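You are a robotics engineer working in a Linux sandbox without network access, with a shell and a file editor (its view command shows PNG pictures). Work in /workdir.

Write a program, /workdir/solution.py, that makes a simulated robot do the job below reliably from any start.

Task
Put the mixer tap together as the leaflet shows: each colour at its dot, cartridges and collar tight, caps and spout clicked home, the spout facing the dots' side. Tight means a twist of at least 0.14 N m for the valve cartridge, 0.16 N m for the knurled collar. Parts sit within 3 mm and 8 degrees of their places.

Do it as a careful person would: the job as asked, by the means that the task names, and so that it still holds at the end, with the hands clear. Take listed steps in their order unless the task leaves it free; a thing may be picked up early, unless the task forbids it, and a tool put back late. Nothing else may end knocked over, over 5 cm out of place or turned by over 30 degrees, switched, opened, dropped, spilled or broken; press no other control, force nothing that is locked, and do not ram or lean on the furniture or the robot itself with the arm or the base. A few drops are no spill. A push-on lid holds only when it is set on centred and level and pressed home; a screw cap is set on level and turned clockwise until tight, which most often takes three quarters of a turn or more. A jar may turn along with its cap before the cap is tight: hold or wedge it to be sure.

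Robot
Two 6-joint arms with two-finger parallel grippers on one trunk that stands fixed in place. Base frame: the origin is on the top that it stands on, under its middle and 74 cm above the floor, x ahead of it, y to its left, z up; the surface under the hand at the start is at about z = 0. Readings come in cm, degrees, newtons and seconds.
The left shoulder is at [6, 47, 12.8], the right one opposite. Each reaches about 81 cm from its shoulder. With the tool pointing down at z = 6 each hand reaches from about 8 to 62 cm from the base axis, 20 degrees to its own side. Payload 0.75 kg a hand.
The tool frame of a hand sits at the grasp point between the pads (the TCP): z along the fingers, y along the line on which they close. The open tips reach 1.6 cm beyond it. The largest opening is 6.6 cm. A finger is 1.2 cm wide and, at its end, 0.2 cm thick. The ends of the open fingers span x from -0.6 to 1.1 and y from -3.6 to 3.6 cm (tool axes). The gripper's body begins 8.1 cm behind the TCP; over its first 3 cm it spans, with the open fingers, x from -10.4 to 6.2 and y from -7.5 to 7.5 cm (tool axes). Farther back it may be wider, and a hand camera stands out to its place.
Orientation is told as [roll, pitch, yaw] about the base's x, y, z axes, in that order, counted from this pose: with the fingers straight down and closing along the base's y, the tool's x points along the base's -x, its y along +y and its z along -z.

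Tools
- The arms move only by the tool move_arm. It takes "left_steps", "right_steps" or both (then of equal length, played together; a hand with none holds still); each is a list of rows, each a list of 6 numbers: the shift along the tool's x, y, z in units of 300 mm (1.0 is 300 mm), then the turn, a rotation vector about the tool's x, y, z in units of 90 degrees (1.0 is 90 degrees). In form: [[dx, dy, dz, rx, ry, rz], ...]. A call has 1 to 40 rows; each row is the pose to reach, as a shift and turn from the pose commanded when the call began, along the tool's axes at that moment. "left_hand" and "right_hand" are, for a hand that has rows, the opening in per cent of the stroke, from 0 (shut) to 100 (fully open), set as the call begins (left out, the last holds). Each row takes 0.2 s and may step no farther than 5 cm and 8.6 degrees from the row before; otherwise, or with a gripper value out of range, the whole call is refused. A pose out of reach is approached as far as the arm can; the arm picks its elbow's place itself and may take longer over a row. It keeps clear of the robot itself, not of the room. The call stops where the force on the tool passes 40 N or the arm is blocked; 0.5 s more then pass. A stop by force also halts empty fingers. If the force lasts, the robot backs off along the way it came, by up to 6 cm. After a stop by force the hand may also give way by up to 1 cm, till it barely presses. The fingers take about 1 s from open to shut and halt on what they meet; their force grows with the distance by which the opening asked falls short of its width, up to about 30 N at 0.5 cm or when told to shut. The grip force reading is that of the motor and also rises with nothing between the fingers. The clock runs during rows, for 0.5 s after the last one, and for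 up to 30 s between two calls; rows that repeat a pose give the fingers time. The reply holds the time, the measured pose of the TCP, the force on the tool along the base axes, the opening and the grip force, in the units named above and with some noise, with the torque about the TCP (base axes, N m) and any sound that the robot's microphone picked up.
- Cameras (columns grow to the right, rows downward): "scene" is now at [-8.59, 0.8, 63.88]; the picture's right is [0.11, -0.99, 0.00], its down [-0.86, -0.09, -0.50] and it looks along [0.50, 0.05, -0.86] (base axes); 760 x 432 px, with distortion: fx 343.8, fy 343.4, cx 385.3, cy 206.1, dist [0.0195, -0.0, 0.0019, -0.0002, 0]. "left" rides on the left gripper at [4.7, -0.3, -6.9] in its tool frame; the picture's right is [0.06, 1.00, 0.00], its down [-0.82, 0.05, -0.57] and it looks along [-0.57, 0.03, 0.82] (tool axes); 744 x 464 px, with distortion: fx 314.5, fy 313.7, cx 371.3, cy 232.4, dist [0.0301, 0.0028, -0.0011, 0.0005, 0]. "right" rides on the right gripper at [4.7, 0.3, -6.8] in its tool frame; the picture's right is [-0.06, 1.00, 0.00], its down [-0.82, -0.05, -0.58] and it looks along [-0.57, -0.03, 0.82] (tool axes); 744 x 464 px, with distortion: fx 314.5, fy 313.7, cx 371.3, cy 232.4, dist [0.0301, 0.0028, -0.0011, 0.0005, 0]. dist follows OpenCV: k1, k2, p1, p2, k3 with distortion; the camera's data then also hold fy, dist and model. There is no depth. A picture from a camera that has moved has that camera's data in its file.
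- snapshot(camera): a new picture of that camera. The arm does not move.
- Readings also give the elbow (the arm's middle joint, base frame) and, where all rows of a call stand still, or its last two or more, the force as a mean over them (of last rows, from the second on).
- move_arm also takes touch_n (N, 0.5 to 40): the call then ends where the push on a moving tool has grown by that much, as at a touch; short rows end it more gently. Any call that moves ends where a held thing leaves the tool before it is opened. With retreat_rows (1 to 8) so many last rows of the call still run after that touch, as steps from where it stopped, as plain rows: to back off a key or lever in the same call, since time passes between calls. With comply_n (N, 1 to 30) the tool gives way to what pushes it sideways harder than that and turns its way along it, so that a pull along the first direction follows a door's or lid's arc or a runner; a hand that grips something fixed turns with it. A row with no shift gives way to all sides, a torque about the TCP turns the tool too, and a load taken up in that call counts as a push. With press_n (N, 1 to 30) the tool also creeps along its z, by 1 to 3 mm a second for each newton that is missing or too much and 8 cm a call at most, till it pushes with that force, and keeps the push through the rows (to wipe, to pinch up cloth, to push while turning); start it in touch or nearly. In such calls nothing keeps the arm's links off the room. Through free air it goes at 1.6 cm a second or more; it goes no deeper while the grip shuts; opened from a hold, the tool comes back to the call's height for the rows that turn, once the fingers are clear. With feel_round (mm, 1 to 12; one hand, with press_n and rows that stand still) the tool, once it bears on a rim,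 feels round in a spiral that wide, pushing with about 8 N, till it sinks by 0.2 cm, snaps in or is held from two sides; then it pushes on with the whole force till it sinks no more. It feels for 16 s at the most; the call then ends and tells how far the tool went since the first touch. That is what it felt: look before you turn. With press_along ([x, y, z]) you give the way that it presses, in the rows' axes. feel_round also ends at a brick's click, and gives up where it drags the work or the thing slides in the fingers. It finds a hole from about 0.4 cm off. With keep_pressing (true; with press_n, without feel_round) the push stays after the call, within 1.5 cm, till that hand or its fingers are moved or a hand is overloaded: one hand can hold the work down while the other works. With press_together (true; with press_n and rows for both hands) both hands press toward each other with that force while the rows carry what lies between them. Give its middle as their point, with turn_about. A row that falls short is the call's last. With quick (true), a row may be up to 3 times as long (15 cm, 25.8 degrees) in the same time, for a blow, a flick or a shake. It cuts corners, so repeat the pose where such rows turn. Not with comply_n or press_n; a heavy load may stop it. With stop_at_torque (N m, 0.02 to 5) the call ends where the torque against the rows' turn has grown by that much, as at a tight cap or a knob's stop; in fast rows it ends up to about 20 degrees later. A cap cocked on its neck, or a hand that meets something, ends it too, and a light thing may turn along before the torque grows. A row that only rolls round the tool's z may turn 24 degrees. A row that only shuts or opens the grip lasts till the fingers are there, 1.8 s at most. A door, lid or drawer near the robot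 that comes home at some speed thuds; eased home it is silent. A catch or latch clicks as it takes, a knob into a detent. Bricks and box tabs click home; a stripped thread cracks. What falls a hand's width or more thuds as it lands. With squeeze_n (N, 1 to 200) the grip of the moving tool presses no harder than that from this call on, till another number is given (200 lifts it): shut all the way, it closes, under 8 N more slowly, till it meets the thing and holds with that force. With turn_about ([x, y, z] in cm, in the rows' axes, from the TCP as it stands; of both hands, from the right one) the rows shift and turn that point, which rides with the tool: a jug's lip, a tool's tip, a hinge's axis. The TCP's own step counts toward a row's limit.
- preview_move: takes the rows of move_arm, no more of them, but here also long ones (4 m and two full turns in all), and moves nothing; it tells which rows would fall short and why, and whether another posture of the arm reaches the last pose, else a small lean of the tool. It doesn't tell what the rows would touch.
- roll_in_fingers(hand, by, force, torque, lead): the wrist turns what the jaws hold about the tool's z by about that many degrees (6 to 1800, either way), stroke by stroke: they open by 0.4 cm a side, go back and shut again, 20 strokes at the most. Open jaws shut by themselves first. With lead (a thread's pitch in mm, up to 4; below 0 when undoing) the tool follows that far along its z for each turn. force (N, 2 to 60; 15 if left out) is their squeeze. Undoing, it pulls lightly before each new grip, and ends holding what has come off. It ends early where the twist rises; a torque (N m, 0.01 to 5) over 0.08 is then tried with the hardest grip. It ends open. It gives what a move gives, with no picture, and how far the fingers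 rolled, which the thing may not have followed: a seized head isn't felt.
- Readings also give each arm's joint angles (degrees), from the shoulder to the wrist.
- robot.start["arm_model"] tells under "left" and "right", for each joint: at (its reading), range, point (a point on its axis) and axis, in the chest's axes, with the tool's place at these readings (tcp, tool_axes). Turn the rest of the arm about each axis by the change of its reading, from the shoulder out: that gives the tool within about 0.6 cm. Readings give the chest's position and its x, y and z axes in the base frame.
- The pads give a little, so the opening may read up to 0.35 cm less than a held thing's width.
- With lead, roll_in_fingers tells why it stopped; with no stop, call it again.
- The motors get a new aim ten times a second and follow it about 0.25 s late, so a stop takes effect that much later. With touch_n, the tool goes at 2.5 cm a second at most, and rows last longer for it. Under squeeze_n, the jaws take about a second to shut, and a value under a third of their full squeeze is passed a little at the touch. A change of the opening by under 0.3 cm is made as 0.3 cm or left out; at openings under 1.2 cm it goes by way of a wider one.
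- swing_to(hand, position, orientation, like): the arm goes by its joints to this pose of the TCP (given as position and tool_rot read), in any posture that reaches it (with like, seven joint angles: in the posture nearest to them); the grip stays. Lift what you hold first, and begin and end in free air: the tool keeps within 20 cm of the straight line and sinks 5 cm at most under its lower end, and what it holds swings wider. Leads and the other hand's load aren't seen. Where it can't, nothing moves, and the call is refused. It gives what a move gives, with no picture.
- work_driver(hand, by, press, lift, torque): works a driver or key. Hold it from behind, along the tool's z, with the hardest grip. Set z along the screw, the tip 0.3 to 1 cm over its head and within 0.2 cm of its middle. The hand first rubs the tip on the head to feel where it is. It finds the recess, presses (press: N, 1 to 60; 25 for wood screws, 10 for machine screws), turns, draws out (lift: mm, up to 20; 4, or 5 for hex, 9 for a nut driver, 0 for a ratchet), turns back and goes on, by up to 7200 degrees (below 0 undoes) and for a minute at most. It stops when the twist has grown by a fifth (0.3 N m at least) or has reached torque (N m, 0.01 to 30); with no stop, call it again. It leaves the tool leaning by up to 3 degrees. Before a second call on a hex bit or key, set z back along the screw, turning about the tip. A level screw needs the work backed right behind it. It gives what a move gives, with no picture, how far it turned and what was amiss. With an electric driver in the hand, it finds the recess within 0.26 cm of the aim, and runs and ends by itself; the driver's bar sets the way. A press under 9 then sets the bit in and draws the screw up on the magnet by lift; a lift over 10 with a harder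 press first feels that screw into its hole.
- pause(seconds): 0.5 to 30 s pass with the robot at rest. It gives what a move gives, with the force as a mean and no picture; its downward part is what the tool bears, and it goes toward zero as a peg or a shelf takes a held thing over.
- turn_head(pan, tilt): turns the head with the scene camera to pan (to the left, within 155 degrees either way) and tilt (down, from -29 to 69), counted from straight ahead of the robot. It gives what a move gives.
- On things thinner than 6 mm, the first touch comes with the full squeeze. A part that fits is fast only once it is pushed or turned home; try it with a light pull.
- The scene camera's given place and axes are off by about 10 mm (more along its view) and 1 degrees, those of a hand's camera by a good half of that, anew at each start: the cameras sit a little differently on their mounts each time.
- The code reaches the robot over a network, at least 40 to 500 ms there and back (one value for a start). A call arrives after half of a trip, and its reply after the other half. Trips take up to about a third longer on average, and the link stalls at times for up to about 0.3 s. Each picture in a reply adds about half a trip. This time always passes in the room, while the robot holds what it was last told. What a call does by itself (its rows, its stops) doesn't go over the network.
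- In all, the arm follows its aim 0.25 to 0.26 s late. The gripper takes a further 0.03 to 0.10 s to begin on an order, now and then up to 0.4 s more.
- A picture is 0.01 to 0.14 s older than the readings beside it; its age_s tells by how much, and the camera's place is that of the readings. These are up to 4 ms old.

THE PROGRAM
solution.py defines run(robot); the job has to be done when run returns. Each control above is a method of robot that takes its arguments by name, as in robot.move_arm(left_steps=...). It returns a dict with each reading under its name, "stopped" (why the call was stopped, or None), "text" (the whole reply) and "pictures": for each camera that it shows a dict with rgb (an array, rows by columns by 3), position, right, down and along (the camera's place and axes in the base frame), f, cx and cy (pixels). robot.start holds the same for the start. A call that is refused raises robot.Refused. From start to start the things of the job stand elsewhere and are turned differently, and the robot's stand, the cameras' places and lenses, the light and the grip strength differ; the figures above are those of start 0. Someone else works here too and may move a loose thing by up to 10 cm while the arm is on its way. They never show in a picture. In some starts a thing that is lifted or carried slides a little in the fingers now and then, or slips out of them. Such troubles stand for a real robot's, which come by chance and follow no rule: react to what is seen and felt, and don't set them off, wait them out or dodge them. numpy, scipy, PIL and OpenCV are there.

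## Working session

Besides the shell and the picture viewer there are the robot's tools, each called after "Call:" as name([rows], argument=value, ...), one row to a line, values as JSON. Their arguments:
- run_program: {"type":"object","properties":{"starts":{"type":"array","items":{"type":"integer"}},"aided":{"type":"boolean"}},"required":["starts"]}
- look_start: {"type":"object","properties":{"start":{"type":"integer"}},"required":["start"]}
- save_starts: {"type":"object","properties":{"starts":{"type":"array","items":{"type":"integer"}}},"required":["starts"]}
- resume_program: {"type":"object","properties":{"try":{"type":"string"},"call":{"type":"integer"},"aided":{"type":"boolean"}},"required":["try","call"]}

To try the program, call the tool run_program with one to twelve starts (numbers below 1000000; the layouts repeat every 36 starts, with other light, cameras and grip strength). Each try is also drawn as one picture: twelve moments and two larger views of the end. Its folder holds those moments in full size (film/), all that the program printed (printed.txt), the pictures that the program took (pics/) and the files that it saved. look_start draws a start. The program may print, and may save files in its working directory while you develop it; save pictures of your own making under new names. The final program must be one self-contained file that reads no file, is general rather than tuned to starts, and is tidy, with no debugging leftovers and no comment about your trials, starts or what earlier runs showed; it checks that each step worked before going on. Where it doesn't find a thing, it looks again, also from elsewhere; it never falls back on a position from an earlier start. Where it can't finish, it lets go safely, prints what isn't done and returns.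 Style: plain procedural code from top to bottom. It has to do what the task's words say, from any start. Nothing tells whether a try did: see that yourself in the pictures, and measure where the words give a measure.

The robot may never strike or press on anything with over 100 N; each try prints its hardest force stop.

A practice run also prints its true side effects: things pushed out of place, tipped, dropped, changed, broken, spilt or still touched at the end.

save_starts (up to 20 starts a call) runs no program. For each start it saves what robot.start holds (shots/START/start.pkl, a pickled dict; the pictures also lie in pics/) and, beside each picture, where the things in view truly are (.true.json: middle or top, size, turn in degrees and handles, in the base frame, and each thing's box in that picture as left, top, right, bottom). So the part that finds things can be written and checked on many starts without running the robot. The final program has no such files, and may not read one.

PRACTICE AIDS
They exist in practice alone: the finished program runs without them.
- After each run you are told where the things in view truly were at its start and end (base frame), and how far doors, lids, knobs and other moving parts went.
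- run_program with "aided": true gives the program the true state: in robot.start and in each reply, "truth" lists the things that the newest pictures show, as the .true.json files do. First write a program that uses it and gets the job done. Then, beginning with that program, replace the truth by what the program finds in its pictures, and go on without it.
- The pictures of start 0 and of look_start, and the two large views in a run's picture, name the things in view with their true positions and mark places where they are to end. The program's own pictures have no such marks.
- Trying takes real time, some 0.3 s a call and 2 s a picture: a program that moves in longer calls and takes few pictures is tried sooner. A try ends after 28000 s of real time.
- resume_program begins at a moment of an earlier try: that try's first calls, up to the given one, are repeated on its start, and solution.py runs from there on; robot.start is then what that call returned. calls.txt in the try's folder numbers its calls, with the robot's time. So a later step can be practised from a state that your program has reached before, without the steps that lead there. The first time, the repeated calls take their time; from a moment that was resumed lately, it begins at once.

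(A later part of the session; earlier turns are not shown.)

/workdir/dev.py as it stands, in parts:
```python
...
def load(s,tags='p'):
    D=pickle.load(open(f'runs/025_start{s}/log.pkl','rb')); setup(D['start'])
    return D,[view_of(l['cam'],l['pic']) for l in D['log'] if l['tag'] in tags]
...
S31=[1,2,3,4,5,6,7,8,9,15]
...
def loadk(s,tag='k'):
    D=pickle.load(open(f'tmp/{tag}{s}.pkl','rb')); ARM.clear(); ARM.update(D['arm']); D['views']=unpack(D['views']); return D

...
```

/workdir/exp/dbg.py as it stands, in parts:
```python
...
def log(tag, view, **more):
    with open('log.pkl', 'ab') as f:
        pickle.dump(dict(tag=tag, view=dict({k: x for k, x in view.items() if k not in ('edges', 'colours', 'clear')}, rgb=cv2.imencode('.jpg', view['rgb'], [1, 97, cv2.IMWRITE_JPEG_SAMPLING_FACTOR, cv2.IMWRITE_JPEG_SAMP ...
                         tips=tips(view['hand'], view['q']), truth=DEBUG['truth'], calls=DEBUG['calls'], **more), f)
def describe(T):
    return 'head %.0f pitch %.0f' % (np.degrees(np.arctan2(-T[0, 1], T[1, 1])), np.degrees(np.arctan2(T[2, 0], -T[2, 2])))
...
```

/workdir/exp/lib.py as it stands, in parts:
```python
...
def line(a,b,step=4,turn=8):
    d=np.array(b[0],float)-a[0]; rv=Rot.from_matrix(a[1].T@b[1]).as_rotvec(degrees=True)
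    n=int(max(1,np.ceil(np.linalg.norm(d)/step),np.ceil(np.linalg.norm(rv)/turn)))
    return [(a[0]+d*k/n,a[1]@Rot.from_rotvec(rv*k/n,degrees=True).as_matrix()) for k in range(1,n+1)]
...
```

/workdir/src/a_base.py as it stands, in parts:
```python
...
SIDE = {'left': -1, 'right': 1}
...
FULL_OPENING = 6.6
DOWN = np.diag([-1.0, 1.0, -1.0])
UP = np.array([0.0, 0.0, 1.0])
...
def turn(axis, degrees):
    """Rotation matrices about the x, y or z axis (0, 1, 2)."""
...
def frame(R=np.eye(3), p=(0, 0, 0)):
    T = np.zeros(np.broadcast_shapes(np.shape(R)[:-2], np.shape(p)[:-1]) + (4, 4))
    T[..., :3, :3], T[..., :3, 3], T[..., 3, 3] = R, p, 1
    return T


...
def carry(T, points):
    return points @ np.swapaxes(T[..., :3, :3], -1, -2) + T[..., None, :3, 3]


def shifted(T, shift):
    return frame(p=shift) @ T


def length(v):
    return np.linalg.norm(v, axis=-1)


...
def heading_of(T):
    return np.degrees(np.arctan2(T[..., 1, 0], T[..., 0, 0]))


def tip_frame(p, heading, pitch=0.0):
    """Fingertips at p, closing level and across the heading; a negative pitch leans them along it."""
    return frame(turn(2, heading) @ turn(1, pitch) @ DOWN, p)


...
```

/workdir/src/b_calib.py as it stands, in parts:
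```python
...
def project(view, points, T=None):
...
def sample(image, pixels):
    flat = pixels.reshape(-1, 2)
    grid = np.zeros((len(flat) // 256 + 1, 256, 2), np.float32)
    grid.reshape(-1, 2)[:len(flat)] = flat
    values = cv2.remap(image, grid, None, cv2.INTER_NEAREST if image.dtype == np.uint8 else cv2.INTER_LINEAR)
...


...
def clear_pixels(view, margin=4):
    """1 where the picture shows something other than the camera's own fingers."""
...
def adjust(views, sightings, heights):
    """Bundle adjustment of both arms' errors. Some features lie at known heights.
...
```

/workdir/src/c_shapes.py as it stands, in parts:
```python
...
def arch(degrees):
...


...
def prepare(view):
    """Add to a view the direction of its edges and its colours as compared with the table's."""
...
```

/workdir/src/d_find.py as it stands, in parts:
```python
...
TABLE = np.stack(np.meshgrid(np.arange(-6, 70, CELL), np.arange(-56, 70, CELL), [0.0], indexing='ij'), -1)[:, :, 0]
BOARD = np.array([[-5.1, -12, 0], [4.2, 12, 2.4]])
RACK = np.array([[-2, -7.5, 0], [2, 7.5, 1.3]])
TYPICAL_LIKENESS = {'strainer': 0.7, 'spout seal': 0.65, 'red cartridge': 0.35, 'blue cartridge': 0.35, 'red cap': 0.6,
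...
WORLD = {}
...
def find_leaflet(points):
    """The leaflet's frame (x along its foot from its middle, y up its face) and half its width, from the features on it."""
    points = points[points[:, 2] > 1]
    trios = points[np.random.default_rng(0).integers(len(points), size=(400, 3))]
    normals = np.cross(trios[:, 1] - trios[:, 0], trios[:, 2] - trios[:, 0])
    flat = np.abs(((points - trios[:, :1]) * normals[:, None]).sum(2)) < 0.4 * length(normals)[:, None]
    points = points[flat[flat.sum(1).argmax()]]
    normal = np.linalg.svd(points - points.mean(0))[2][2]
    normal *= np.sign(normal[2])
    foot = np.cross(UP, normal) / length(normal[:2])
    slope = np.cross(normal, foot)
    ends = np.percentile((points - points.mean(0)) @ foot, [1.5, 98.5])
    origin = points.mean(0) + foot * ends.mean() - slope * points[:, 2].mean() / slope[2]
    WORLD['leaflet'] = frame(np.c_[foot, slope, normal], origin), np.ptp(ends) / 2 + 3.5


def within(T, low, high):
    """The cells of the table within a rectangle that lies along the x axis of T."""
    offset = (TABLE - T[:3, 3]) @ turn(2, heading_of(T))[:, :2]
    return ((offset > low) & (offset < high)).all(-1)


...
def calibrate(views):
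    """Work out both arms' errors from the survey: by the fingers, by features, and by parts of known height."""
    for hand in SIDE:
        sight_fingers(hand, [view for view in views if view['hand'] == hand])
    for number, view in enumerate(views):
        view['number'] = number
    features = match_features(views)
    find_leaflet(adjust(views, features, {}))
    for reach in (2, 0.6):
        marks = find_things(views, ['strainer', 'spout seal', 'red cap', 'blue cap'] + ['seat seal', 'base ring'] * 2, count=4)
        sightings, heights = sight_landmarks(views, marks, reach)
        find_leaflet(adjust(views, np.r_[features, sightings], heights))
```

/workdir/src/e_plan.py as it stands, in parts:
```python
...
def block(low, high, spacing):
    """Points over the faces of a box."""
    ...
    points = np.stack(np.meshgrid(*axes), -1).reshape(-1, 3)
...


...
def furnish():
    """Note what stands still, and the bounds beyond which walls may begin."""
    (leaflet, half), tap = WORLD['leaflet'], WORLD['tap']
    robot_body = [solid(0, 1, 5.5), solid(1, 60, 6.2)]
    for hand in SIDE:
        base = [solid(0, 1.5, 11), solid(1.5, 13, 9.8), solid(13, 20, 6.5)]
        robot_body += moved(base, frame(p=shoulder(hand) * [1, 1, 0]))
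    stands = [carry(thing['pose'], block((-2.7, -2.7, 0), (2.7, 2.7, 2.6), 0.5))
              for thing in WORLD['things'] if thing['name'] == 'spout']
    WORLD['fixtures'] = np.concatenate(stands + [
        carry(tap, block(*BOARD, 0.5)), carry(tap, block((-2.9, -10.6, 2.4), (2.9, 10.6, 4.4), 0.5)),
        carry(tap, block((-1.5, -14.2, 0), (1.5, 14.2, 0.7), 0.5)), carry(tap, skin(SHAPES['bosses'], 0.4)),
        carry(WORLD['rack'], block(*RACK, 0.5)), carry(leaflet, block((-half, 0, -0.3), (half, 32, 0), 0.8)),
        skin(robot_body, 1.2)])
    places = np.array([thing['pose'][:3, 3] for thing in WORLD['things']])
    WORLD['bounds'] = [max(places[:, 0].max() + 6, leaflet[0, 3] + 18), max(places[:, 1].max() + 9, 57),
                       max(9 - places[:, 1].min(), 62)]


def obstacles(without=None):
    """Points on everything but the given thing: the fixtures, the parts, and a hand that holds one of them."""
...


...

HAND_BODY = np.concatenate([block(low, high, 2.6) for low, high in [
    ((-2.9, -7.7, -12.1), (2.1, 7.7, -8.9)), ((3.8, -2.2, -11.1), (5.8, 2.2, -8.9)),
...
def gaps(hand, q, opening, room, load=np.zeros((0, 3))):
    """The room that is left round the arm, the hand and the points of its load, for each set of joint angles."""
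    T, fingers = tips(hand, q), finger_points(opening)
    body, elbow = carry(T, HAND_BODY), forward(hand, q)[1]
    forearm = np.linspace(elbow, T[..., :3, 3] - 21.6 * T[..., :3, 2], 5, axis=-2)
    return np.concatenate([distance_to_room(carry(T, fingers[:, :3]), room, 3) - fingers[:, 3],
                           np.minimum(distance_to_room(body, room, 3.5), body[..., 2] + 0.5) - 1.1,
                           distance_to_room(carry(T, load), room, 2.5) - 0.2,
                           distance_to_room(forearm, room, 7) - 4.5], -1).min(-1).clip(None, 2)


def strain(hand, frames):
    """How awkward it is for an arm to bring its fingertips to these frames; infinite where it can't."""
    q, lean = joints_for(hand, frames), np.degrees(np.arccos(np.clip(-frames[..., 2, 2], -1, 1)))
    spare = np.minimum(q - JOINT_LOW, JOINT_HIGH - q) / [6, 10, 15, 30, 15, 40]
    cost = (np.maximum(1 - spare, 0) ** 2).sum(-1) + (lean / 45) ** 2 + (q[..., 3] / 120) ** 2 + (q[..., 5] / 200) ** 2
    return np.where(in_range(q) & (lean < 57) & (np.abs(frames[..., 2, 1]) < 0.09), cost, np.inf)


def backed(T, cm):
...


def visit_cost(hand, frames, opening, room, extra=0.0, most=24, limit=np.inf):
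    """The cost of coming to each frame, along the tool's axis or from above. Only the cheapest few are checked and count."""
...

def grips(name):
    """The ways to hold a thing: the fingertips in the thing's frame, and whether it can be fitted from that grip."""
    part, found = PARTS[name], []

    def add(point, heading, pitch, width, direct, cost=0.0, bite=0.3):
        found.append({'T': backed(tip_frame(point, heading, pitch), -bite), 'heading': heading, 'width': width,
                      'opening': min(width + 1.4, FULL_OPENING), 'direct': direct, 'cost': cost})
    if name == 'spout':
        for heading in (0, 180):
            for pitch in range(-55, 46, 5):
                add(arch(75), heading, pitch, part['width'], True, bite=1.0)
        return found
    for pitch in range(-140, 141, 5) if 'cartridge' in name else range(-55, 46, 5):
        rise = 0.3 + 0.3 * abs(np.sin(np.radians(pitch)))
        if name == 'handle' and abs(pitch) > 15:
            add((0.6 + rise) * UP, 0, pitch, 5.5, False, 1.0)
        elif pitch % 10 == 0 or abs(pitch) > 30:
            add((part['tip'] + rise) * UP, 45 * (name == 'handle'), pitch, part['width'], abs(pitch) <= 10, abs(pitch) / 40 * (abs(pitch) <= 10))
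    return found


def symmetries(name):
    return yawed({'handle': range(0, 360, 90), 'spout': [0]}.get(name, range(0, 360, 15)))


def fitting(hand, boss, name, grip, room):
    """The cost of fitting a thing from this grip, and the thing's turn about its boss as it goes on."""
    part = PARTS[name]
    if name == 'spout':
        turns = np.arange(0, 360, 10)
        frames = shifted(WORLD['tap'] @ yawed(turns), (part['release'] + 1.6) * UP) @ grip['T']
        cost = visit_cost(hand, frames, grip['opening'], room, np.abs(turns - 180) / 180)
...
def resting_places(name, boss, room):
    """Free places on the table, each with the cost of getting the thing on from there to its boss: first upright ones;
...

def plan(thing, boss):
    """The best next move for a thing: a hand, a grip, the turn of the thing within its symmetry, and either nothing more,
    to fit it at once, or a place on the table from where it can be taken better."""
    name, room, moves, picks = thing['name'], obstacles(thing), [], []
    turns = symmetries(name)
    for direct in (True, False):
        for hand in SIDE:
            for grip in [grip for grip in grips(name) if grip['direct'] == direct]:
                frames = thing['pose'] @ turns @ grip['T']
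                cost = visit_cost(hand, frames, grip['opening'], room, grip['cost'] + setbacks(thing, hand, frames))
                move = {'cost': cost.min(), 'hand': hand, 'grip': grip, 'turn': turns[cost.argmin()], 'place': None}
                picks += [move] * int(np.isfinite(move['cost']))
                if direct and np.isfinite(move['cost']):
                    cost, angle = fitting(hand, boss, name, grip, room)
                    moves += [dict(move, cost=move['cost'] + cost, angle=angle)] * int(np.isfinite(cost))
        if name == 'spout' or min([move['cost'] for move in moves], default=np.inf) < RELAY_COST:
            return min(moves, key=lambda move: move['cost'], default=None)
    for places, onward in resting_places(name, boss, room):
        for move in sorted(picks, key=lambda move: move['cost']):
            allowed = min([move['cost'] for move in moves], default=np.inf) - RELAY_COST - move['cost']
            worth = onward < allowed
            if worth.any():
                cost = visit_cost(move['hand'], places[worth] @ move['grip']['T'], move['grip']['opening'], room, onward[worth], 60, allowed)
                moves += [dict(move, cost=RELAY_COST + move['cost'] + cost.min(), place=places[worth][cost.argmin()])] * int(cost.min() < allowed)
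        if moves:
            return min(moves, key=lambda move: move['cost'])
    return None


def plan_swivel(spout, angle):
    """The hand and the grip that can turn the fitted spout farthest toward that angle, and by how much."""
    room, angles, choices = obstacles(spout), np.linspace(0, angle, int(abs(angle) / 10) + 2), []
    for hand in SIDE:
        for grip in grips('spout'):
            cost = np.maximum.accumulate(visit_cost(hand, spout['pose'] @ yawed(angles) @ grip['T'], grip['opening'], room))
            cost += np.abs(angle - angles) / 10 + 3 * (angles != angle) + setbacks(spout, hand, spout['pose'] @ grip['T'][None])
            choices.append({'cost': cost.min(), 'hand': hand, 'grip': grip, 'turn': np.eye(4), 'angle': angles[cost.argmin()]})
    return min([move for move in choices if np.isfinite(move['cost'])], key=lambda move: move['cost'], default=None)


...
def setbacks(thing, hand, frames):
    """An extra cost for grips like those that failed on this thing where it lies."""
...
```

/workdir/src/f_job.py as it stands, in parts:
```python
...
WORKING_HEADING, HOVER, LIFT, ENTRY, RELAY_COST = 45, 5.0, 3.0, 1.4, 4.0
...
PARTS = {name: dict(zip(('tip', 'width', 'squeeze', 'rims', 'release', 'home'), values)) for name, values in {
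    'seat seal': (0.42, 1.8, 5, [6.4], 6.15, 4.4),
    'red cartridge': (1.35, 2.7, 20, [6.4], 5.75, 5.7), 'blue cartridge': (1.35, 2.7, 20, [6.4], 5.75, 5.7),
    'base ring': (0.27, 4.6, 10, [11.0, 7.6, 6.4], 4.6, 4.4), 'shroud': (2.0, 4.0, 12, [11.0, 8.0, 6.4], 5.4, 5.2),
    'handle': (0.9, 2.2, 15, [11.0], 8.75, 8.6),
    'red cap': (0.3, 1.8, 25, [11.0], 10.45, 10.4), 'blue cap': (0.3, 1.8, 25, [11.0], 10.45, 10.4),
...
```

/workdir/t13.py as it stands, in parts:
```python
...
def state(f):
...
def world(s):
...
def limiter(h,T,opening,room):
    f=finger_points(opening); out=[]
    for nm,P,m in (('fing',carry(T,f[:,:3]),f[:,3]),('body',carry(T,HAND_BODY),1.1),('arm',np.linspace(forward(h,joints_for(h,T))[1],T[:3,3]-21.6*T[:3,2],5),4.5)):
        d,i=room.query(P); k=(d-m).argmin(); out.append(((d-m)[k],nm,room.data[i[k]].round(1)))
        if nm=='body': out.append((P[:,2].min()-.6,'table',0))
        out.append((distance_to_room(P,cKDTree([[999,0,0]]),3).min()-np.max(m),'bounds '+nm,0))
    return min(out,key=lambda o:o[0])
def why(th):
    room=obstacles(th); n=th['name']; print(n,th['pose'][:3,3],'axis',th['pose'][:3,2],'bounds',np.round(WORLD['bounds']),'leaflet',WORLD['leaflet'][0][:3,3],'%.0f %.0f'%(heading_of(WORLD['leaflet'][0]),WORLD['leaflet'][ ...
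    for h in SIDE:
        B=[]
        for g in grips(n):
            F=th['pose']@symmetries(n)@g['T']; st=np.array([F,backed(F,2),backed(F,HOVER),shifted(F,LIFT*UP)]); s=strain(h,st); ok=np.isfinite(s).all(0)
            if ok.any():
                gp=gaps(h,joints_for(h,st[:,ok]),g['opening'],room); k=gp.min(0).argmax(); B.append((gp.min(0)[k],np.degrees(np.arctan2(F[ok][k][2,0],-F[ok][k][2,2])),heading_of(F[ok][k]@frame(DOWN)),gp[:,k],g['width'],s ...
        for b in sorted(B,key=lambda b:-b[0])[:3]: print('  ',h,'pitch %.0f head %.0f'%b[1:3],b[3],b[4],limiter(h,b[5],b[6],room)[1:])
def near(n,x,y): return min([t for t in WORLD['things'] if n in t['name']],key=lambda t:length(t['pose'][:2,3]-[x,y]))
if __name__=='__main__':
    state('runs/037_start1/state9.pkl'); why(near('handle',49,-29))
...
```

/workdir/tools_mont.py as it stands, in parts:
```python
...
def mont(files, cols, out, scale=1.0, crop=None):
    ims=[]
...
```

```bash
cd /workdir; cat plot.py | head -30; python3 - <<'E'
from dev import *
import json
# tap position for each saved start from the scene picture: brass bosses
out={}
for s in range(20):
    S=pickle.load(open(f'shots/{s}/start.pkl','rb')); pic=S['pictures']['scene']; T=[]
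    for f in sorted(glob.glob(f'shots/{s}/pics/*.true.json')):
        for t in json.load(open(f))['things']:
            if not any(t['name']==u['name'] and t['centre']==u['centre'] for u in T): T.append(t)
    out[s]=T
    print(s,len(T),' '.join('%s(%.0f,%.0f)'%(t['name'].split()[-1][:3],*t['centre'][:2]) for t in T))
pickle.dump(out,open('tmp/truth20.pkl','wb'))
E
```

```text
import numpy as np, cv2
def scat(x,y,c=None,xl=None,yl=None,title='',size=(300,220),grid=(1,.5),line=False):
    W,H=size; im=np.full((H,W,3),255,np.uint8); x,y=np.array(x,float),np.array(y,float)
    xl=xl or (x.min()-1e-6,x.max()+1e-6); yl=yl or (y.min()-1e-6,y.max()+1e-6)
    X=lambda v:int((v-xl[0])/(xl[1]-xl[0])*(W-10)+5); Y=lambda v:int(H-5-(v-yl[0])/(yl[1]-yl[0])*(H-10))
    for g in np.arange(np.ceil(xl[0]/grid[0])*grid[0],xl[1],grid[0]): cv2.line(im,(X(g),0),(X(g),H),(120,)*3 if abs(g)<1e-6 else (220,)*3)
    for g in np.arange(np.ceil(yl[0]/grid[1])*grid[1],yl[1],grid[1]): cv2.line(im,(0,Y(g)),(W,Y(g)),(120,)*3 if abs(g)<1e-6 else (220,)*3); cv2.putText(im,'%g'%round(g,3),(1,Y(g)),0,.3,(90,90,90))
    col=np.zeros((len(x),3),int) if c is None else cv2.applyColorMap((255*(np.array(c,float)-np.min(c))/(np.ptp(c)+1e-9)).astype(np.uint8)[:,None],cv2.COLORMAP_JET)[:,0]
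    for k,(a,b,cc) in enumerate(zip(x,y,col)):
        cv2.circle(im,(X(a),Y(b)),2,tuple(int(v) for v in cc),-1)
        if line and k: cv2.line(im,(X(x[k-1]),Y(y[k-1])),(X(a),Y(b)),(150,150,150))
    cv2.putText(im,title,(25,12),0,.4,(0,0,0)); cv2.rectangle(im,(0,0),(W-1,H-1),(0,0,0)); return im
def sheet(ims,cols,f='tmp/m.png'):
    ims=ims+[np.full_like(ims[0],255)]*(-len(ims)%cols); cv2.imwrite(f,np.vstack([np.hstack(ims[i:i+cols]) for i in range(0,len(ims),cols)]))
0 16 sea(18,21) rin(33,22) shr(44,-4) han(24,29) sea(27,-14) rin(17,-36) shr(13,-2) han(11,-13) str(14,18) bus(49,-39) sea(30,47) car(44,17) cap(34,-29) car(53,34) cap(25,4) col(32,34)
1 16 sea(14,27) rin(26,37) shr(8,10) han(26,29) sea(18,-23) rin(17,-2) shr(40,-17) han(50,-29) str(38,37) bus(40,-42) sea(33,29) car(40,10) cap(22,-12) car(34,18) cap(17,6) col(24,17)
2 16 sea(26,6) rin(21,14) shr(15,32) han(37,49) sea(22,-2) rin(12,5) shr(49,-7) han(27,-16) str(20,21) bus(26,-3) sea(38,29) car(49,29) cap(14,-9) car(55,41) cap(31,22) col(24,31)
3 16 sea(18,13) rin(8,31) shr(54,34) han(22,20) sea(16,19) rin(21,-31) shr(1,-26) han(36,-15) str(44,-9) bus(37,-27) sea(27,33) car(48,22) cap(18,-18) car(39,41) cap(44,16) col(31,27)
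4 16 sea(17,30) rin(20,60) shr(12,15) han(36,58) sea(43,7) rin(13,-13) shr(30,-23) han(2,11) str(21,12) bus(40,16) sea(40,33) car(26,42) cap(13,4) car(49,54) cap(-1,36) col(24,50)
5 16 sea(20,20) rin(59,43) shr(27,30) han(22,39) sea(28,-22) rin(12,11) shr(36,-28) han(36,-7) str(33,48) bus(6,-25) sea(47,4) car(49,32) cap(41,-14) car(40,60) cap(36,30) col(48,52)
6 16 sea(15,4) rin(22,42) shr(51,43) han(37,47) sea(11,-8) rin(54,-30) shr(47,-8) han(10,-30) str(24,20) bus(44,16) sea(20,26) car(37,24) cap(27,-18) car(50,34) cap(29,30) col(38,36)
7 16 sea(35,44) rin(41,2) shr(4,32) han(13,15) sea(41,-6) rin(0,-17) shr(42,-13) han(4,-32) str(14,6) bus(27,-21) sea(16,-13) car(44,10) cap(26,-30) car(44,31) cap(9,23) col(27,26)
8 16 sea(19,12) rin(60,35) shr(47,8) han(19,40) sea(43,-9) rin(19,-35) shr(24,-22) han(21,-8) str(44,1) bus(14,-20) sea(12,21) car(49,18) cap(35,-17) car(49,28) cap(22,23) col(30,25)
9 16 sea(29,45) rin(7,13) shr(24,25) han(37,22) sea(25,-19) rin(45,-10) shr(23,-1) han(23,-12) str(40,28) bus(52,-22) sea(25,17) car(44,12) cap(12,-12) car(53,30) cap(20,15) col(28,36)
10 16 sea(44,5) rin(25,16) shr(10,9) han(23,35) sea(17,-12) rin(22,-6) shr(38,-14) han(34,-25) str(48,2) bus(22,-17) sea(31,51) car(49,28) cap(16,-19) car(48,42) cap(20,24) col(39,40)
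11 16 sea(18,14) rin(20,46) shr(49,16) han(11,27) sea(39,-16) rin(25,-9) shr(17,-10) han(37,-35) str(19,-3) bus(33,-24) sea(38,34) car(41,14) cap(24,-20) car(51,23) cap(28,21) col(36,28)
12 16 sea(14,9) rin(-3,31) shr(8,7) han(25,36) sea(38,-12) rin(21,-20) shr(33,-34) han(12,-23) str(0,20) bus(11,-13) sea(40,-3) car(40,8) cap(28,-27) car(49,33) cap(18,10) col(29,26)
13 16 sea(26,17) rin(29,41) shr(38,46) han(33,16) sea(14,-19) rin(24,-14) shr(46,-40) han(22,-30) str(46,-0) bus(22,-20) sea(9,1) car(43,12) cap(40,-34) car(49,30) cap(15,4) col(38,26)
14 16 sea(19,20) rin(-1,23) shr(34,-7) han(12,10) sea(36,-0) rin(21,-30) shr(13,-29) han(22,-19) str(17,42) bus(7,-5) sea(29,21) car(39,16) cap(15,-35) car(24,27) cap(4,12) col(44,28)
15 16 sea(31,32) rin(45,5) shr(22,48) han(53,43) sea(27,-14) rin(24,2) shr(14,2) han(16,-34) str(22,32) bus(50,-28) sea(26,26) car(40,24) cap(33,-20) car(50,25) cap(8,10) col(40,31)
16 16 sea(13,6) rin(41,17) shr(20,12) han(23,32) sea(19,-5) rin(16,-12) shr(21,2) han(26,-10) str(49,1) bus(44,-36) sea(47,41) car(49,17) cap(26,-20) car(49,33) cap(11,18) col(31,23)
17 16 sea(24,26) rin(12,23) shr(20,4) han(5,10) sea(32,-26) rin(14,13) shr(11,-19) han(9,-10) str(40,15) bus(14,-3) sea(56,29) car(38,23) cap(23,-9) car(29,50) cap(19,19) col(33,42)
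18 16 sea(27,35) rin(25,24) shr(45,14) han(37,48) sea(26,-33) rin(9,-21) shr(23,-23) han(21,-41) str(8,17) bus(40,-31) sea(39,26) car(60,26) cap(29,-14) car(50,38) cap(25,5) col(21,33)
19 16 sea(47,14) rin(12,12) shr(20,11) han(13,0) sea(48,2) rin(22,-1) shr(44,-9) han(28,-38) str(64,28) bus(29,-24) sea(47,-3) car(40,23) cap(31,-14) car(41,32) cap(22,19) col(30,41)
```

```bash
cd /workdir; python3 - <<'E'
from t13 import *
state('runs/037_start1/state9.pkl'); th=near('handle',49,-29); room=obstacles(th); print(heading_of(th['pose']))
for g in grips('handle'):
    if g['direct']:
        F=th['pose']@symmetries('handle')@g['T']; st=np.array([F,backed(F,2),backed(F,HOVER),shifted(F,LIFT*UP)]); s=strain('right',st).max(0)
        for k in range(4): print('%.0f %.0f'%(np.degrees(np.arctan2(F[k][2,0],-F[k][2,2])),heading_of(F[k]@frame(DOWN))),'%.1f'%s[k],limiter('right',F[k],g['opening'],room))
E
```

```text
85.68
-10 131 0.4 (np.float64(-0.6973040266140063), 'body', array([ 54.5, -23. ,  13.4]))
-10 -139 1.6 (np.float64(-0.7002638588604571), 'body', array([ 51.6, -24. ,   8.8]))
-10 -49 0.2 (np.float64(-0.7337572531628485), 'body', array([ 52.6, -20.7,  10.8]))
-10 41 0.1 (np.float64(-0.7463453002545989), 'body', array([ 56.1, -22.9,  16.1]))
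0 131 0.3 (np.float64(-0.806733972183997), 'body', array([ 53.3, -21.5,  11.4]))
0 -139 1.5 (np.float64(-0.5766244090736614), 'body', array([ 52.7, -23.9,  10. ]))
0 -49 0.1 (np.float64(-0.9217368193821681), 'body', array([ 53.8, -22.3,  12.9]))
0 41 0.0 (np.float64(-0.8955942024159769), 'body', array([ 56.5, -22.9,  16.8]))
10 131 0.3 (np.float64(-0.851786904659491), 'body', array([ 53.8, -22.3,  12.9]))
10 -139 1.3 (np.float64(-0.5911047218573374), 'body', array([ 40.5, -32.8,  10.5]))
10 -49 0.2 (np.float64(-0.4181770272586135), 'body', array([ 54.6, -23.8,  13.4]))
10 41 0.1 (np.float64(-0.9637392836285813), 'body', array([ 55.3, -20.6,  15.6]))
```

View /workdir/shots/4/pics/000_scene.png

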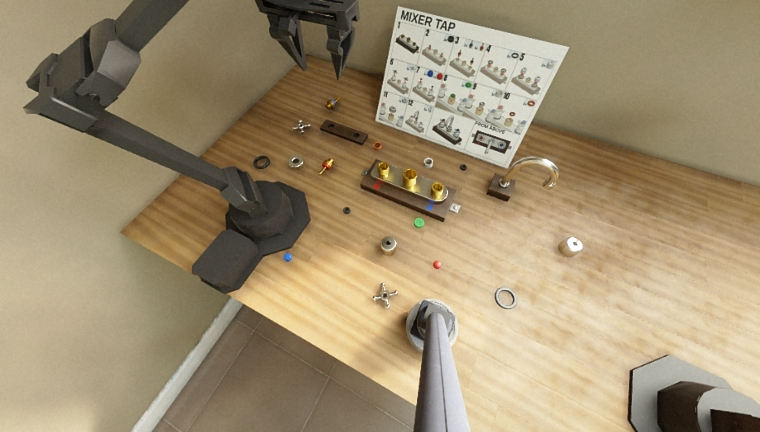

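```bash
cd /workdir; cat > t18.py <<'E'
from dev import *
ims=[]
for s in (1,4,9,5):
    D=loadk(s); V=D['views']; W=pickle.load(open(f'tmp/w{s}.pkl','rb')); T,half=W['world']['leaflet']
    G=np.stack(np.meshgrid(np.arange(-28,28,.1),np.arange(36,-4,-.1),[0.]),-1)[:,:,0]; P=carry(T,G.reshape(-1,3)).reshape(G.shape)
    acc=np.zeros(G.shape); w=np.zeros(G.shape[:2])+1e-9
    for v in V:
        px=project(v,P); c=sample(clear_pixels(v),px)>0; sight=v['T'][:3,3]-P; k=c*np.maximum(sight@T[:3,2]/length(sight)-.3,0)/length(sight)**2
        acc+=sample(v['rgb'],px)*k[...,None]; w+=k
    im=(acc/w[...,None]).astype(np.uint8)[:,:,::-1].copy()
    for x in (-half,half): cv2.line(im,(int((x+28)*10),0),(int((x+28)*10),400),(0,0,255))
    for x in (-21,21): cv2.line(im,(int((x+28)*10),0),(int((x+28)*10),400),(255,0,0))
    ims.append(im); print(s,half)
mont(ims,2,'tmp/m.png',1)
E
python3 t18.py
```

```text
1 21.159078005378188
4 22.93728334226259
9 23.30647069358914
5 22.892548085550846
```

View /workdir/tmp/m.png

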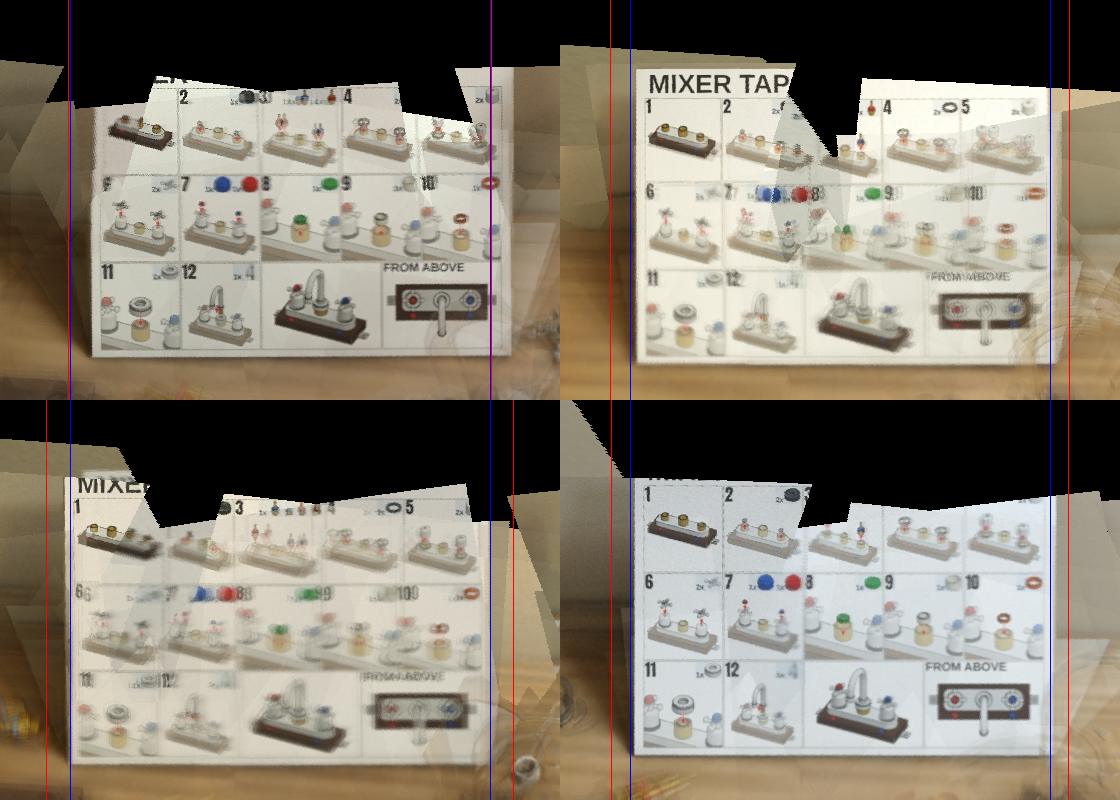

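```bash
cd /workdir; python3 - <<'E'
p='src/d_find.py'; s=open(p).read()
s=s.replace('''def within(T, low, high):''','''def trim_leaflet(views):
    """Find the leaflet's side edges: the steps from its white to the browner room."""
    T, half = WORLD['leaflet']
    ends = []
    for way in (-1, 1):
        along = way * np.arange(half - 5, half + 5, 0.1)
        strip = carry(T, np.stack(np.meshgrid(along, np.arange(1, 14, 0.5), [0]), -1)[:, :, 0])
        steps = np.zeros(len(along) - 6)
        for view in views:
            pixels = project(view, strip)
            colours, seen = np.log(sample(view['rgb'], pixels) + 10.0), sample(prepare(view)['clear'], pixels)
            paleness = 2 * colours[..., 2] - colours[..., 0]
            steps += ((paleness[:, :-6] - paleness[:, 6:]).clip(-0.4, 0.4) * seen[:, :-6] * seen[:, 6:]).sum(0)
        ends.append(along[steps.argmax() + 3])
    WORLD['leaflet'] = T @ frame(p=[np.mean(ends), 0, 0]), np.ptp(ends) / 2 + 0.4


def within(T, low, high):''')
s=s.replace('''        find_leaflet(adjust(views, np.r_[features, sightings], heights))
''','''        find_leaflet(adjust(views, np.r_[features, sightings], heights))
    trim_leaflet(views)
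''')
open(p,'w').write(s)
E
python3 - <<'E'
from dev import *
for s in S31:
    D=loadk(s); V=D['views']; W=pickle.load(open(f'tmp/w{s}.pkl','rb')); WORLD.update(W['world']); T,half=WORLD['leaflet']; t0=time.time(); trim_leaflet(V); T2,h2=WORLD['leaflet']
    print(s,'%.1f %.1f'%(half,h2),(T2-T)[:3,3],'rel tap',(T2-WORLD['tap'])[:2,3],'%.0f'%heading_of(T2))
    W['world']['leaflet']=WORLD['leaflet']; pickle.dump(W,open(f'tmp/w{s}.pkl','wb'))
E
```

```text
1 21.2 21.5 [ 0.13 -2.    0.  ] rel tap [16.28 -1.05] -86
2 22.0 21.6 [ 0.   -0.85  0.  ] rel tap [18.85  0.04] -90
3 22.6 21.5 [ 0.04 -0.6   0.  ] rel tap [17.04 -8.79] -86
4 22.9 21.3 [-0.02 -0.6   0.  ] rel tap [18.28 -1.45] -92
5 22.9 21.3 [ 0.   -0.25  0.  ] rel tap [18.84  0.21] -90
6 22.5 20.3 [ 0.01 -0.8   0.  ] rel tap [16.94 -2.57] -89
7 22.5 21.1 [-0.   -0.75  0.  ] rel tap [18.85  0.18] -90
8 22.9 21.4 [-0.   -0.15  0.  ] rel tap [18.89  0.28] -90
9 23.3 21.3 [-0.02  0.25  0.  ] rel tap [16.65  0.21] -86
15 22.7 21.4 [ 0.   -0.15  0.  ] rel tap [18.83  0.36] -90
```

```bash
cd /workdir; python3 - <<'E'
p='src/d_find.py'; s=open(p).read()
a=s.index("def trim_leaflet"); b=s.index("def within(")
s=s[:a]+'''def centre_leaflet(views):
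    """Shift the leaflet's frame along its foot till both side edges lie on steps from white to the browner room."""
    shifts, steps = np.arange(-4, 4, 0.1), 0
    for way in (-1, 1):
        strip = carry(WORLD['leaflet'], np.stack(np.meshgrid(shifts + way * SHEET[0], np.arange(1, 14, 0.5), [0]), -1)[:, :, 0])
        for view in views:
            pixels = project(view, strip)
            colours, seen = np.log(sample(view['rgb'], pixels) + 10.0), sample(prepare(view)['clear'], pixels)
            paleness = 2 * colours[..., 2] - colours[..., 0]
            steps += way * ((paleness[:, :-6] - paleness[:, 6:]).clip(-0.4, 0.4) * seen[:, :-6] * seen[:, 6:]).sum(0)
    WORLD['leaflet'] = WORLD['leaflet'] @ frame(p=[shifts[steps.argmax() + 3], 0, 0])


'''+s[b:]
s=s.replace("    trim_leaflet(views)\n","    centre_leaflet(views)\n")
s=s.replace('''"""The leaflet's frame (x along its foot from its middle, y up its face) and half its width, from the features on it."""''','''"""The leaflet's frame (x along its foot from its middle, y up its face), from the features on it."""''')
s=s.replace("frame(np.c_[foot, slope, normal], origin), np.ptp(ends) / 2 + 3.5","frame(np.c_[foot, slope, normal], origin)")
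s=s.replace("""    T, half = WORLD['leaflet']
    cells = ~within(T, [2 - half, 0], [half - 2, 40]) & (length(TABLE) > 6)""","""    cells = ~within(WORLD['leaflet'], [1 - SHEET[0], 0], [SHEET[0] - 1, 40]) & (length(TABLE) > 6)""")
s=s.replace("RACK = np.array","SHEET = np.array([21, 29.7, 0])  # the leaflet's upper corner\nRACK = np.array")
open(p,'w').write(s)
p='src/e_plan.py'; s=open(p).read()
s=s.replace("(leaflet, half), tap = WORLD['leaflet'], WORLD['tap']","leaflet, tap = WORLD['leaflet'], WORLD['tap']")
s=s.replace("carry(leaflet, block((-half, 0, -0.3), (half, 32, 0), 0.8))","carry(leaflet, block((-SHEET[0] - 0.3, 0, -0.6), SHEET + [0.3, 1, 0], 0.6))")
open(p,'w').write(s)
E
grep -n "leaflet'\]" src/*.py | cut -c1-140; python3 - <<'E'
from dev import *
for s in S31:
    D=loadk(s); V=D['views']; W=pickle.load(open(f'tmp/w{s}.pkl','rb')); WORLD.update(W['world']); T=WORLD['leaflet']=WORLD['leaflet'][0]; centre_leaflet(V); T2=WORLD['leaflet']
    print(s,(T2-T)[:3,3],'rel tap',(T2-WORLD['tap'])[:2,3],'%.0f'%heading_of(T2))
    W['world']['leaflet']=WORLD['leaflet']; pickle.dump(W,open(f'tmp/w{s}.pkl','wb'))
E
```

```text
src/d_find.py:102:    WORLD['leaflet'] = frame(np.c_[foot, slope, normal], origin)
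src/d_find.py:109:        strip = carry(WORLD['leaflet'], np.stack(np.meshgrid(shifts + way * SHEET[0], np.arange(1, 14, 0.5), [0]), -1)[:, 
src/d_find.py:115:    WORLD['leaflet'] = WORLD['leaflet'] @ frame(p=[shifts[steps.argmax() + 3], 0, 0])
src/d_find.py:126:    cells = ~within(WORLD['leaflet'], [1 - SHEET[0], 0], [SHEET[0] - 1, 40]) & (length(TABLE) > 6)
src/e_plan.py:25:    leaflet, tap = WORLD['leaflet'], WORLD['tap']
1 [ 0. -0.  0.] rel tap [16.28 -1.05] -86
2 [ 0. -0.  0.] rel tap [18.85  0.04] -90
3 [ 0. -0.  0.] rel tap [17.04 -8.79] -86
4 [ 0. -0.  0.] rel tap [18.28 -1.45] -92
5 [ 0. -0.  0.] rel tap [18.84  0.21] -90
6 [ 0.01 -0.8   0.  ] rel tap [16.95 -3.37] -89
7 [-0.  -0.2  0. ] rel tap [18.85 -0.02] -90
8 [ 0. -0.  0.] rel tap [18.89  0.28] -90
9 [ 0.01 -0.1   0.  ] rel tap [16.66  0.11] -86
15 [ 0. -0.  0.] rel tap [18.83  0.36] -90
```

```bash
cd /workdir; python3 - <<'E'
p='src/e_plan.py'; s=open(p).read()
s=s.replace("block(low, high, 2.6) for low","block(low, high, 1.8) for low").replace("body[..., 2] + 0.5) - 1.1,","body[..., 2] + 0.2) - 0.8,")
s=s.replace("(np.abs(frames[..., 2, 1]) < 0.09)","(np.abs(frames[..., 2, 1]) < 0.18)")
a=s.index("def grips(name)"); b=s.index("def symmetries")
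s=s[:a]+'''def grips(name):
    """The ways to hold a thing, each with the fingertips' frame in the thing's and a rank: 0 if it can be fitted from
    that grip, 1 if it can only be put elsewhere, 2 if that is a makeshift for tight places."""
    part, found = PARTS[name], []

    def add(rank, point, heading, pitch, width, cost, room=1.4, bite=0.3, roll=0):
        found.append({'T': backed(tip_frame(point, heading, pitch) @ frame(turn(0, roll)), -bite), 'heading': heading,
                      'width': width, 'opening': min(width + room, FULL_OPENING), 'rank': rank, 'cost': cost})
    if name == 'spout':
        for heading in (0, 180):
            for pitch in range(-55, 46, 5):
                add(0, arch(75), heading, pitch, part['width'], 0, bite=1.0)
        return found
    for pitch in range(-140, 141, 5) if 'cartridge' in name else range(-55, 46, 5):
        rise = (0.3 + 0.3 * abs(np.sin(np.radians(pitch)))) * UP
        point, heading = part['tip'] * UP + rise, 45 * (name == 'handle')
        if name == 'handle' and abs(pitch) > 15:
            add(1, 0.6 * UP + rise, 0, pitch, 5.5, 1)
        elif pitch % 10 == 0 or abs(pitch) > 30:
            add(int(abs(pitch) > 10), point, heading, pitch, part['width'], abs(pitch) / 40 * (abs(pitch) <= 10))
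            add(2, point, heading, pitch, part['width'], 1, room=0.7)
            for roll in (-9, 9) if part['width'] < 4.5 and 'cartridge' not in name and name != 'handle' else ():
                add(2, point, heading, pitch, part['width'], 3, room=0.7, roll=roll)
        for heading in [*range(-30, 31, 15), *range(150, 211, 15)] if name == 'handle' and pitch % 10 == 5 else ():
            add(2, [2.4, 0, 0.45] + rise, heading, pitch, 1.1, 2, room=1.0)
        for heading in (90, -90) if name == 'base ring' and pitch % 10 == 5 else ():
            add(2, point + [1.95, 0, 0], heading, pitch, 0.7, 2, room=1.0)
    return found


'''+s[b:]
a=s.index("def plan(thing"); b=s.index("def plan_swivel")
s=s[:a]+'''def plan(thing, boss):
    """The best next move for a thing: a hand, a grip, the turn of the thing within its symmetry, and either nothing more,
    to fit it at once, or a place on the table from where it can be taken better."""
    name, room, picks = thing['name'], obstacles(thing), []
    turns, best = symmetries(name), {'cost': np.inf}
    for rank, good_enough in enumerate([RELAY_COST, 3 * RELAY_COST, np.inf]):
        for hand in SIDE:
            for grip in [grip for grip in grips(name) if grip['rank'] == rank]:
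                frames = thing['pose'] @ turns @ grip['T']
                cost = visit_cost(hand, frames, grip['opening'], room, grip['cost'] + setbacks(thing, hand, frames), limit=best['cost'])
                if cost.min() < best['cost']:
                    picks.append({'cost': cost.min(), 'hand': hand, 'grip': grip, 'turn': turns[cost.argmin()], 'place': None})
                    onward, angle = fitting(hand, boss, name, grip, room) if rank == 0 else (np.inf, 0)
                    best = min(best, dict(picks[-1], cost=cost.min() + onward, angle=angle), key=lambda move: move['cost'])
        for places, onward in resting_places(name, boss, room) if rank and name != 'spout' else ():
            for move in sorted(picks, key=lambda move: move['cost']):
                allowed = best['cost'] - RELAY_COST - move['cost']
                worth, grip = onward < allowed, move['grip']
                if worth.any():
                    cost = visit_cost(move['hand'], places[worth] @ grip['T'], grip['opening'], room, onward[worth], 60, allowed)
                    if cost.min() < allowed:
                        best = dict(move, cost=RELAY_COST + move['cost'] + cost.min(), place=places[worth][cost.argmin()])
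            if 'hand' in best:
                break
        if best['cost'] < good_enough:
            return best
    return None


'''+s[b:]
open(p,'w').write(s)
s=open('t13.py').read()
s=s.replace("WORLD['leaflet'][0][:3,3],'%.0f %.0f'%(heading_of(WORLD['leaflet'][0]),WORLD['leaflet'][1])","WORLD['leaflet'][:3,3]").replace("HAND_BODY),1.1)","HAND_BODY),.8)")
s=s[:s.index("if __name__")]+'''def describe(T): return '%.0f/%.0f/%.0f' % (np.degrees(np.arctan2(-T[0, 1], T[1, 1])), np.degrees(np.arctan2(T[2, 0], -T[2, 2])),np.degrees(np.arcsin(T[2,1])))
if __name__=='__main__':
    for s,n,x,y in ((1,'handle',49,-29),(2,'red cartridge',0,0),(7,'handle',3,-32),(9,'bush',52,-22),(4,'cap',0,36)):
        world(s); th=near(n,x,y); t0=time.time(); m=plan(th,'middle' if n=='bush' else 'blue')
        if m is None: why(th)
        else: print(s,n,m['hand'],'%.1f'%m['cost'],m['grip']['rank'],m['grip']['width'],describe(th['pose']@m['turn']@m['grip']['T']),m['place'] is not None and m['place'][:2,3],'%.1fs'%(time.time()-t0))
'''
open('t13.py','w').write(s)
E
python3 t13.py
```

```text
1 handle right 6.4 2 1.1 -66/15/0 [ 18. -32.] 1.4s
2 red cartridge left 18.5 1 2.7 73/-0/0 [44.4  5.9] 1.6s
7 handle right 10.6 2 1.1 -156/-45/0 [ 49.2 -32. ] 0.3s
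9 bush right 7.0 1 2.5 120/-45/0 [18.  20.8] 0.9s
blue cap [-0.3  35.98  0.  ] axis [0. 0. 1.] bounds [66. 69. 62.] leaflet [47.85 16.06  0.  ] []
   left pitch -55 head 150 [-0.46 -0.06  2.   -0.4 ] 1.8 ('body', array([ 9.4, 37.8,  7.2]))
   left pitch -55 head 150 [-0.46 -0.51  0.25 -0.49] 1.8 ('body', array([ 8.7, 37.6,  9.5]))
   left pitch 40 head 0 [-0.54 -0.48 -0.44 -0.49] 1.8 ('body', array([ 9.4, 37.8, 10.7]))
```

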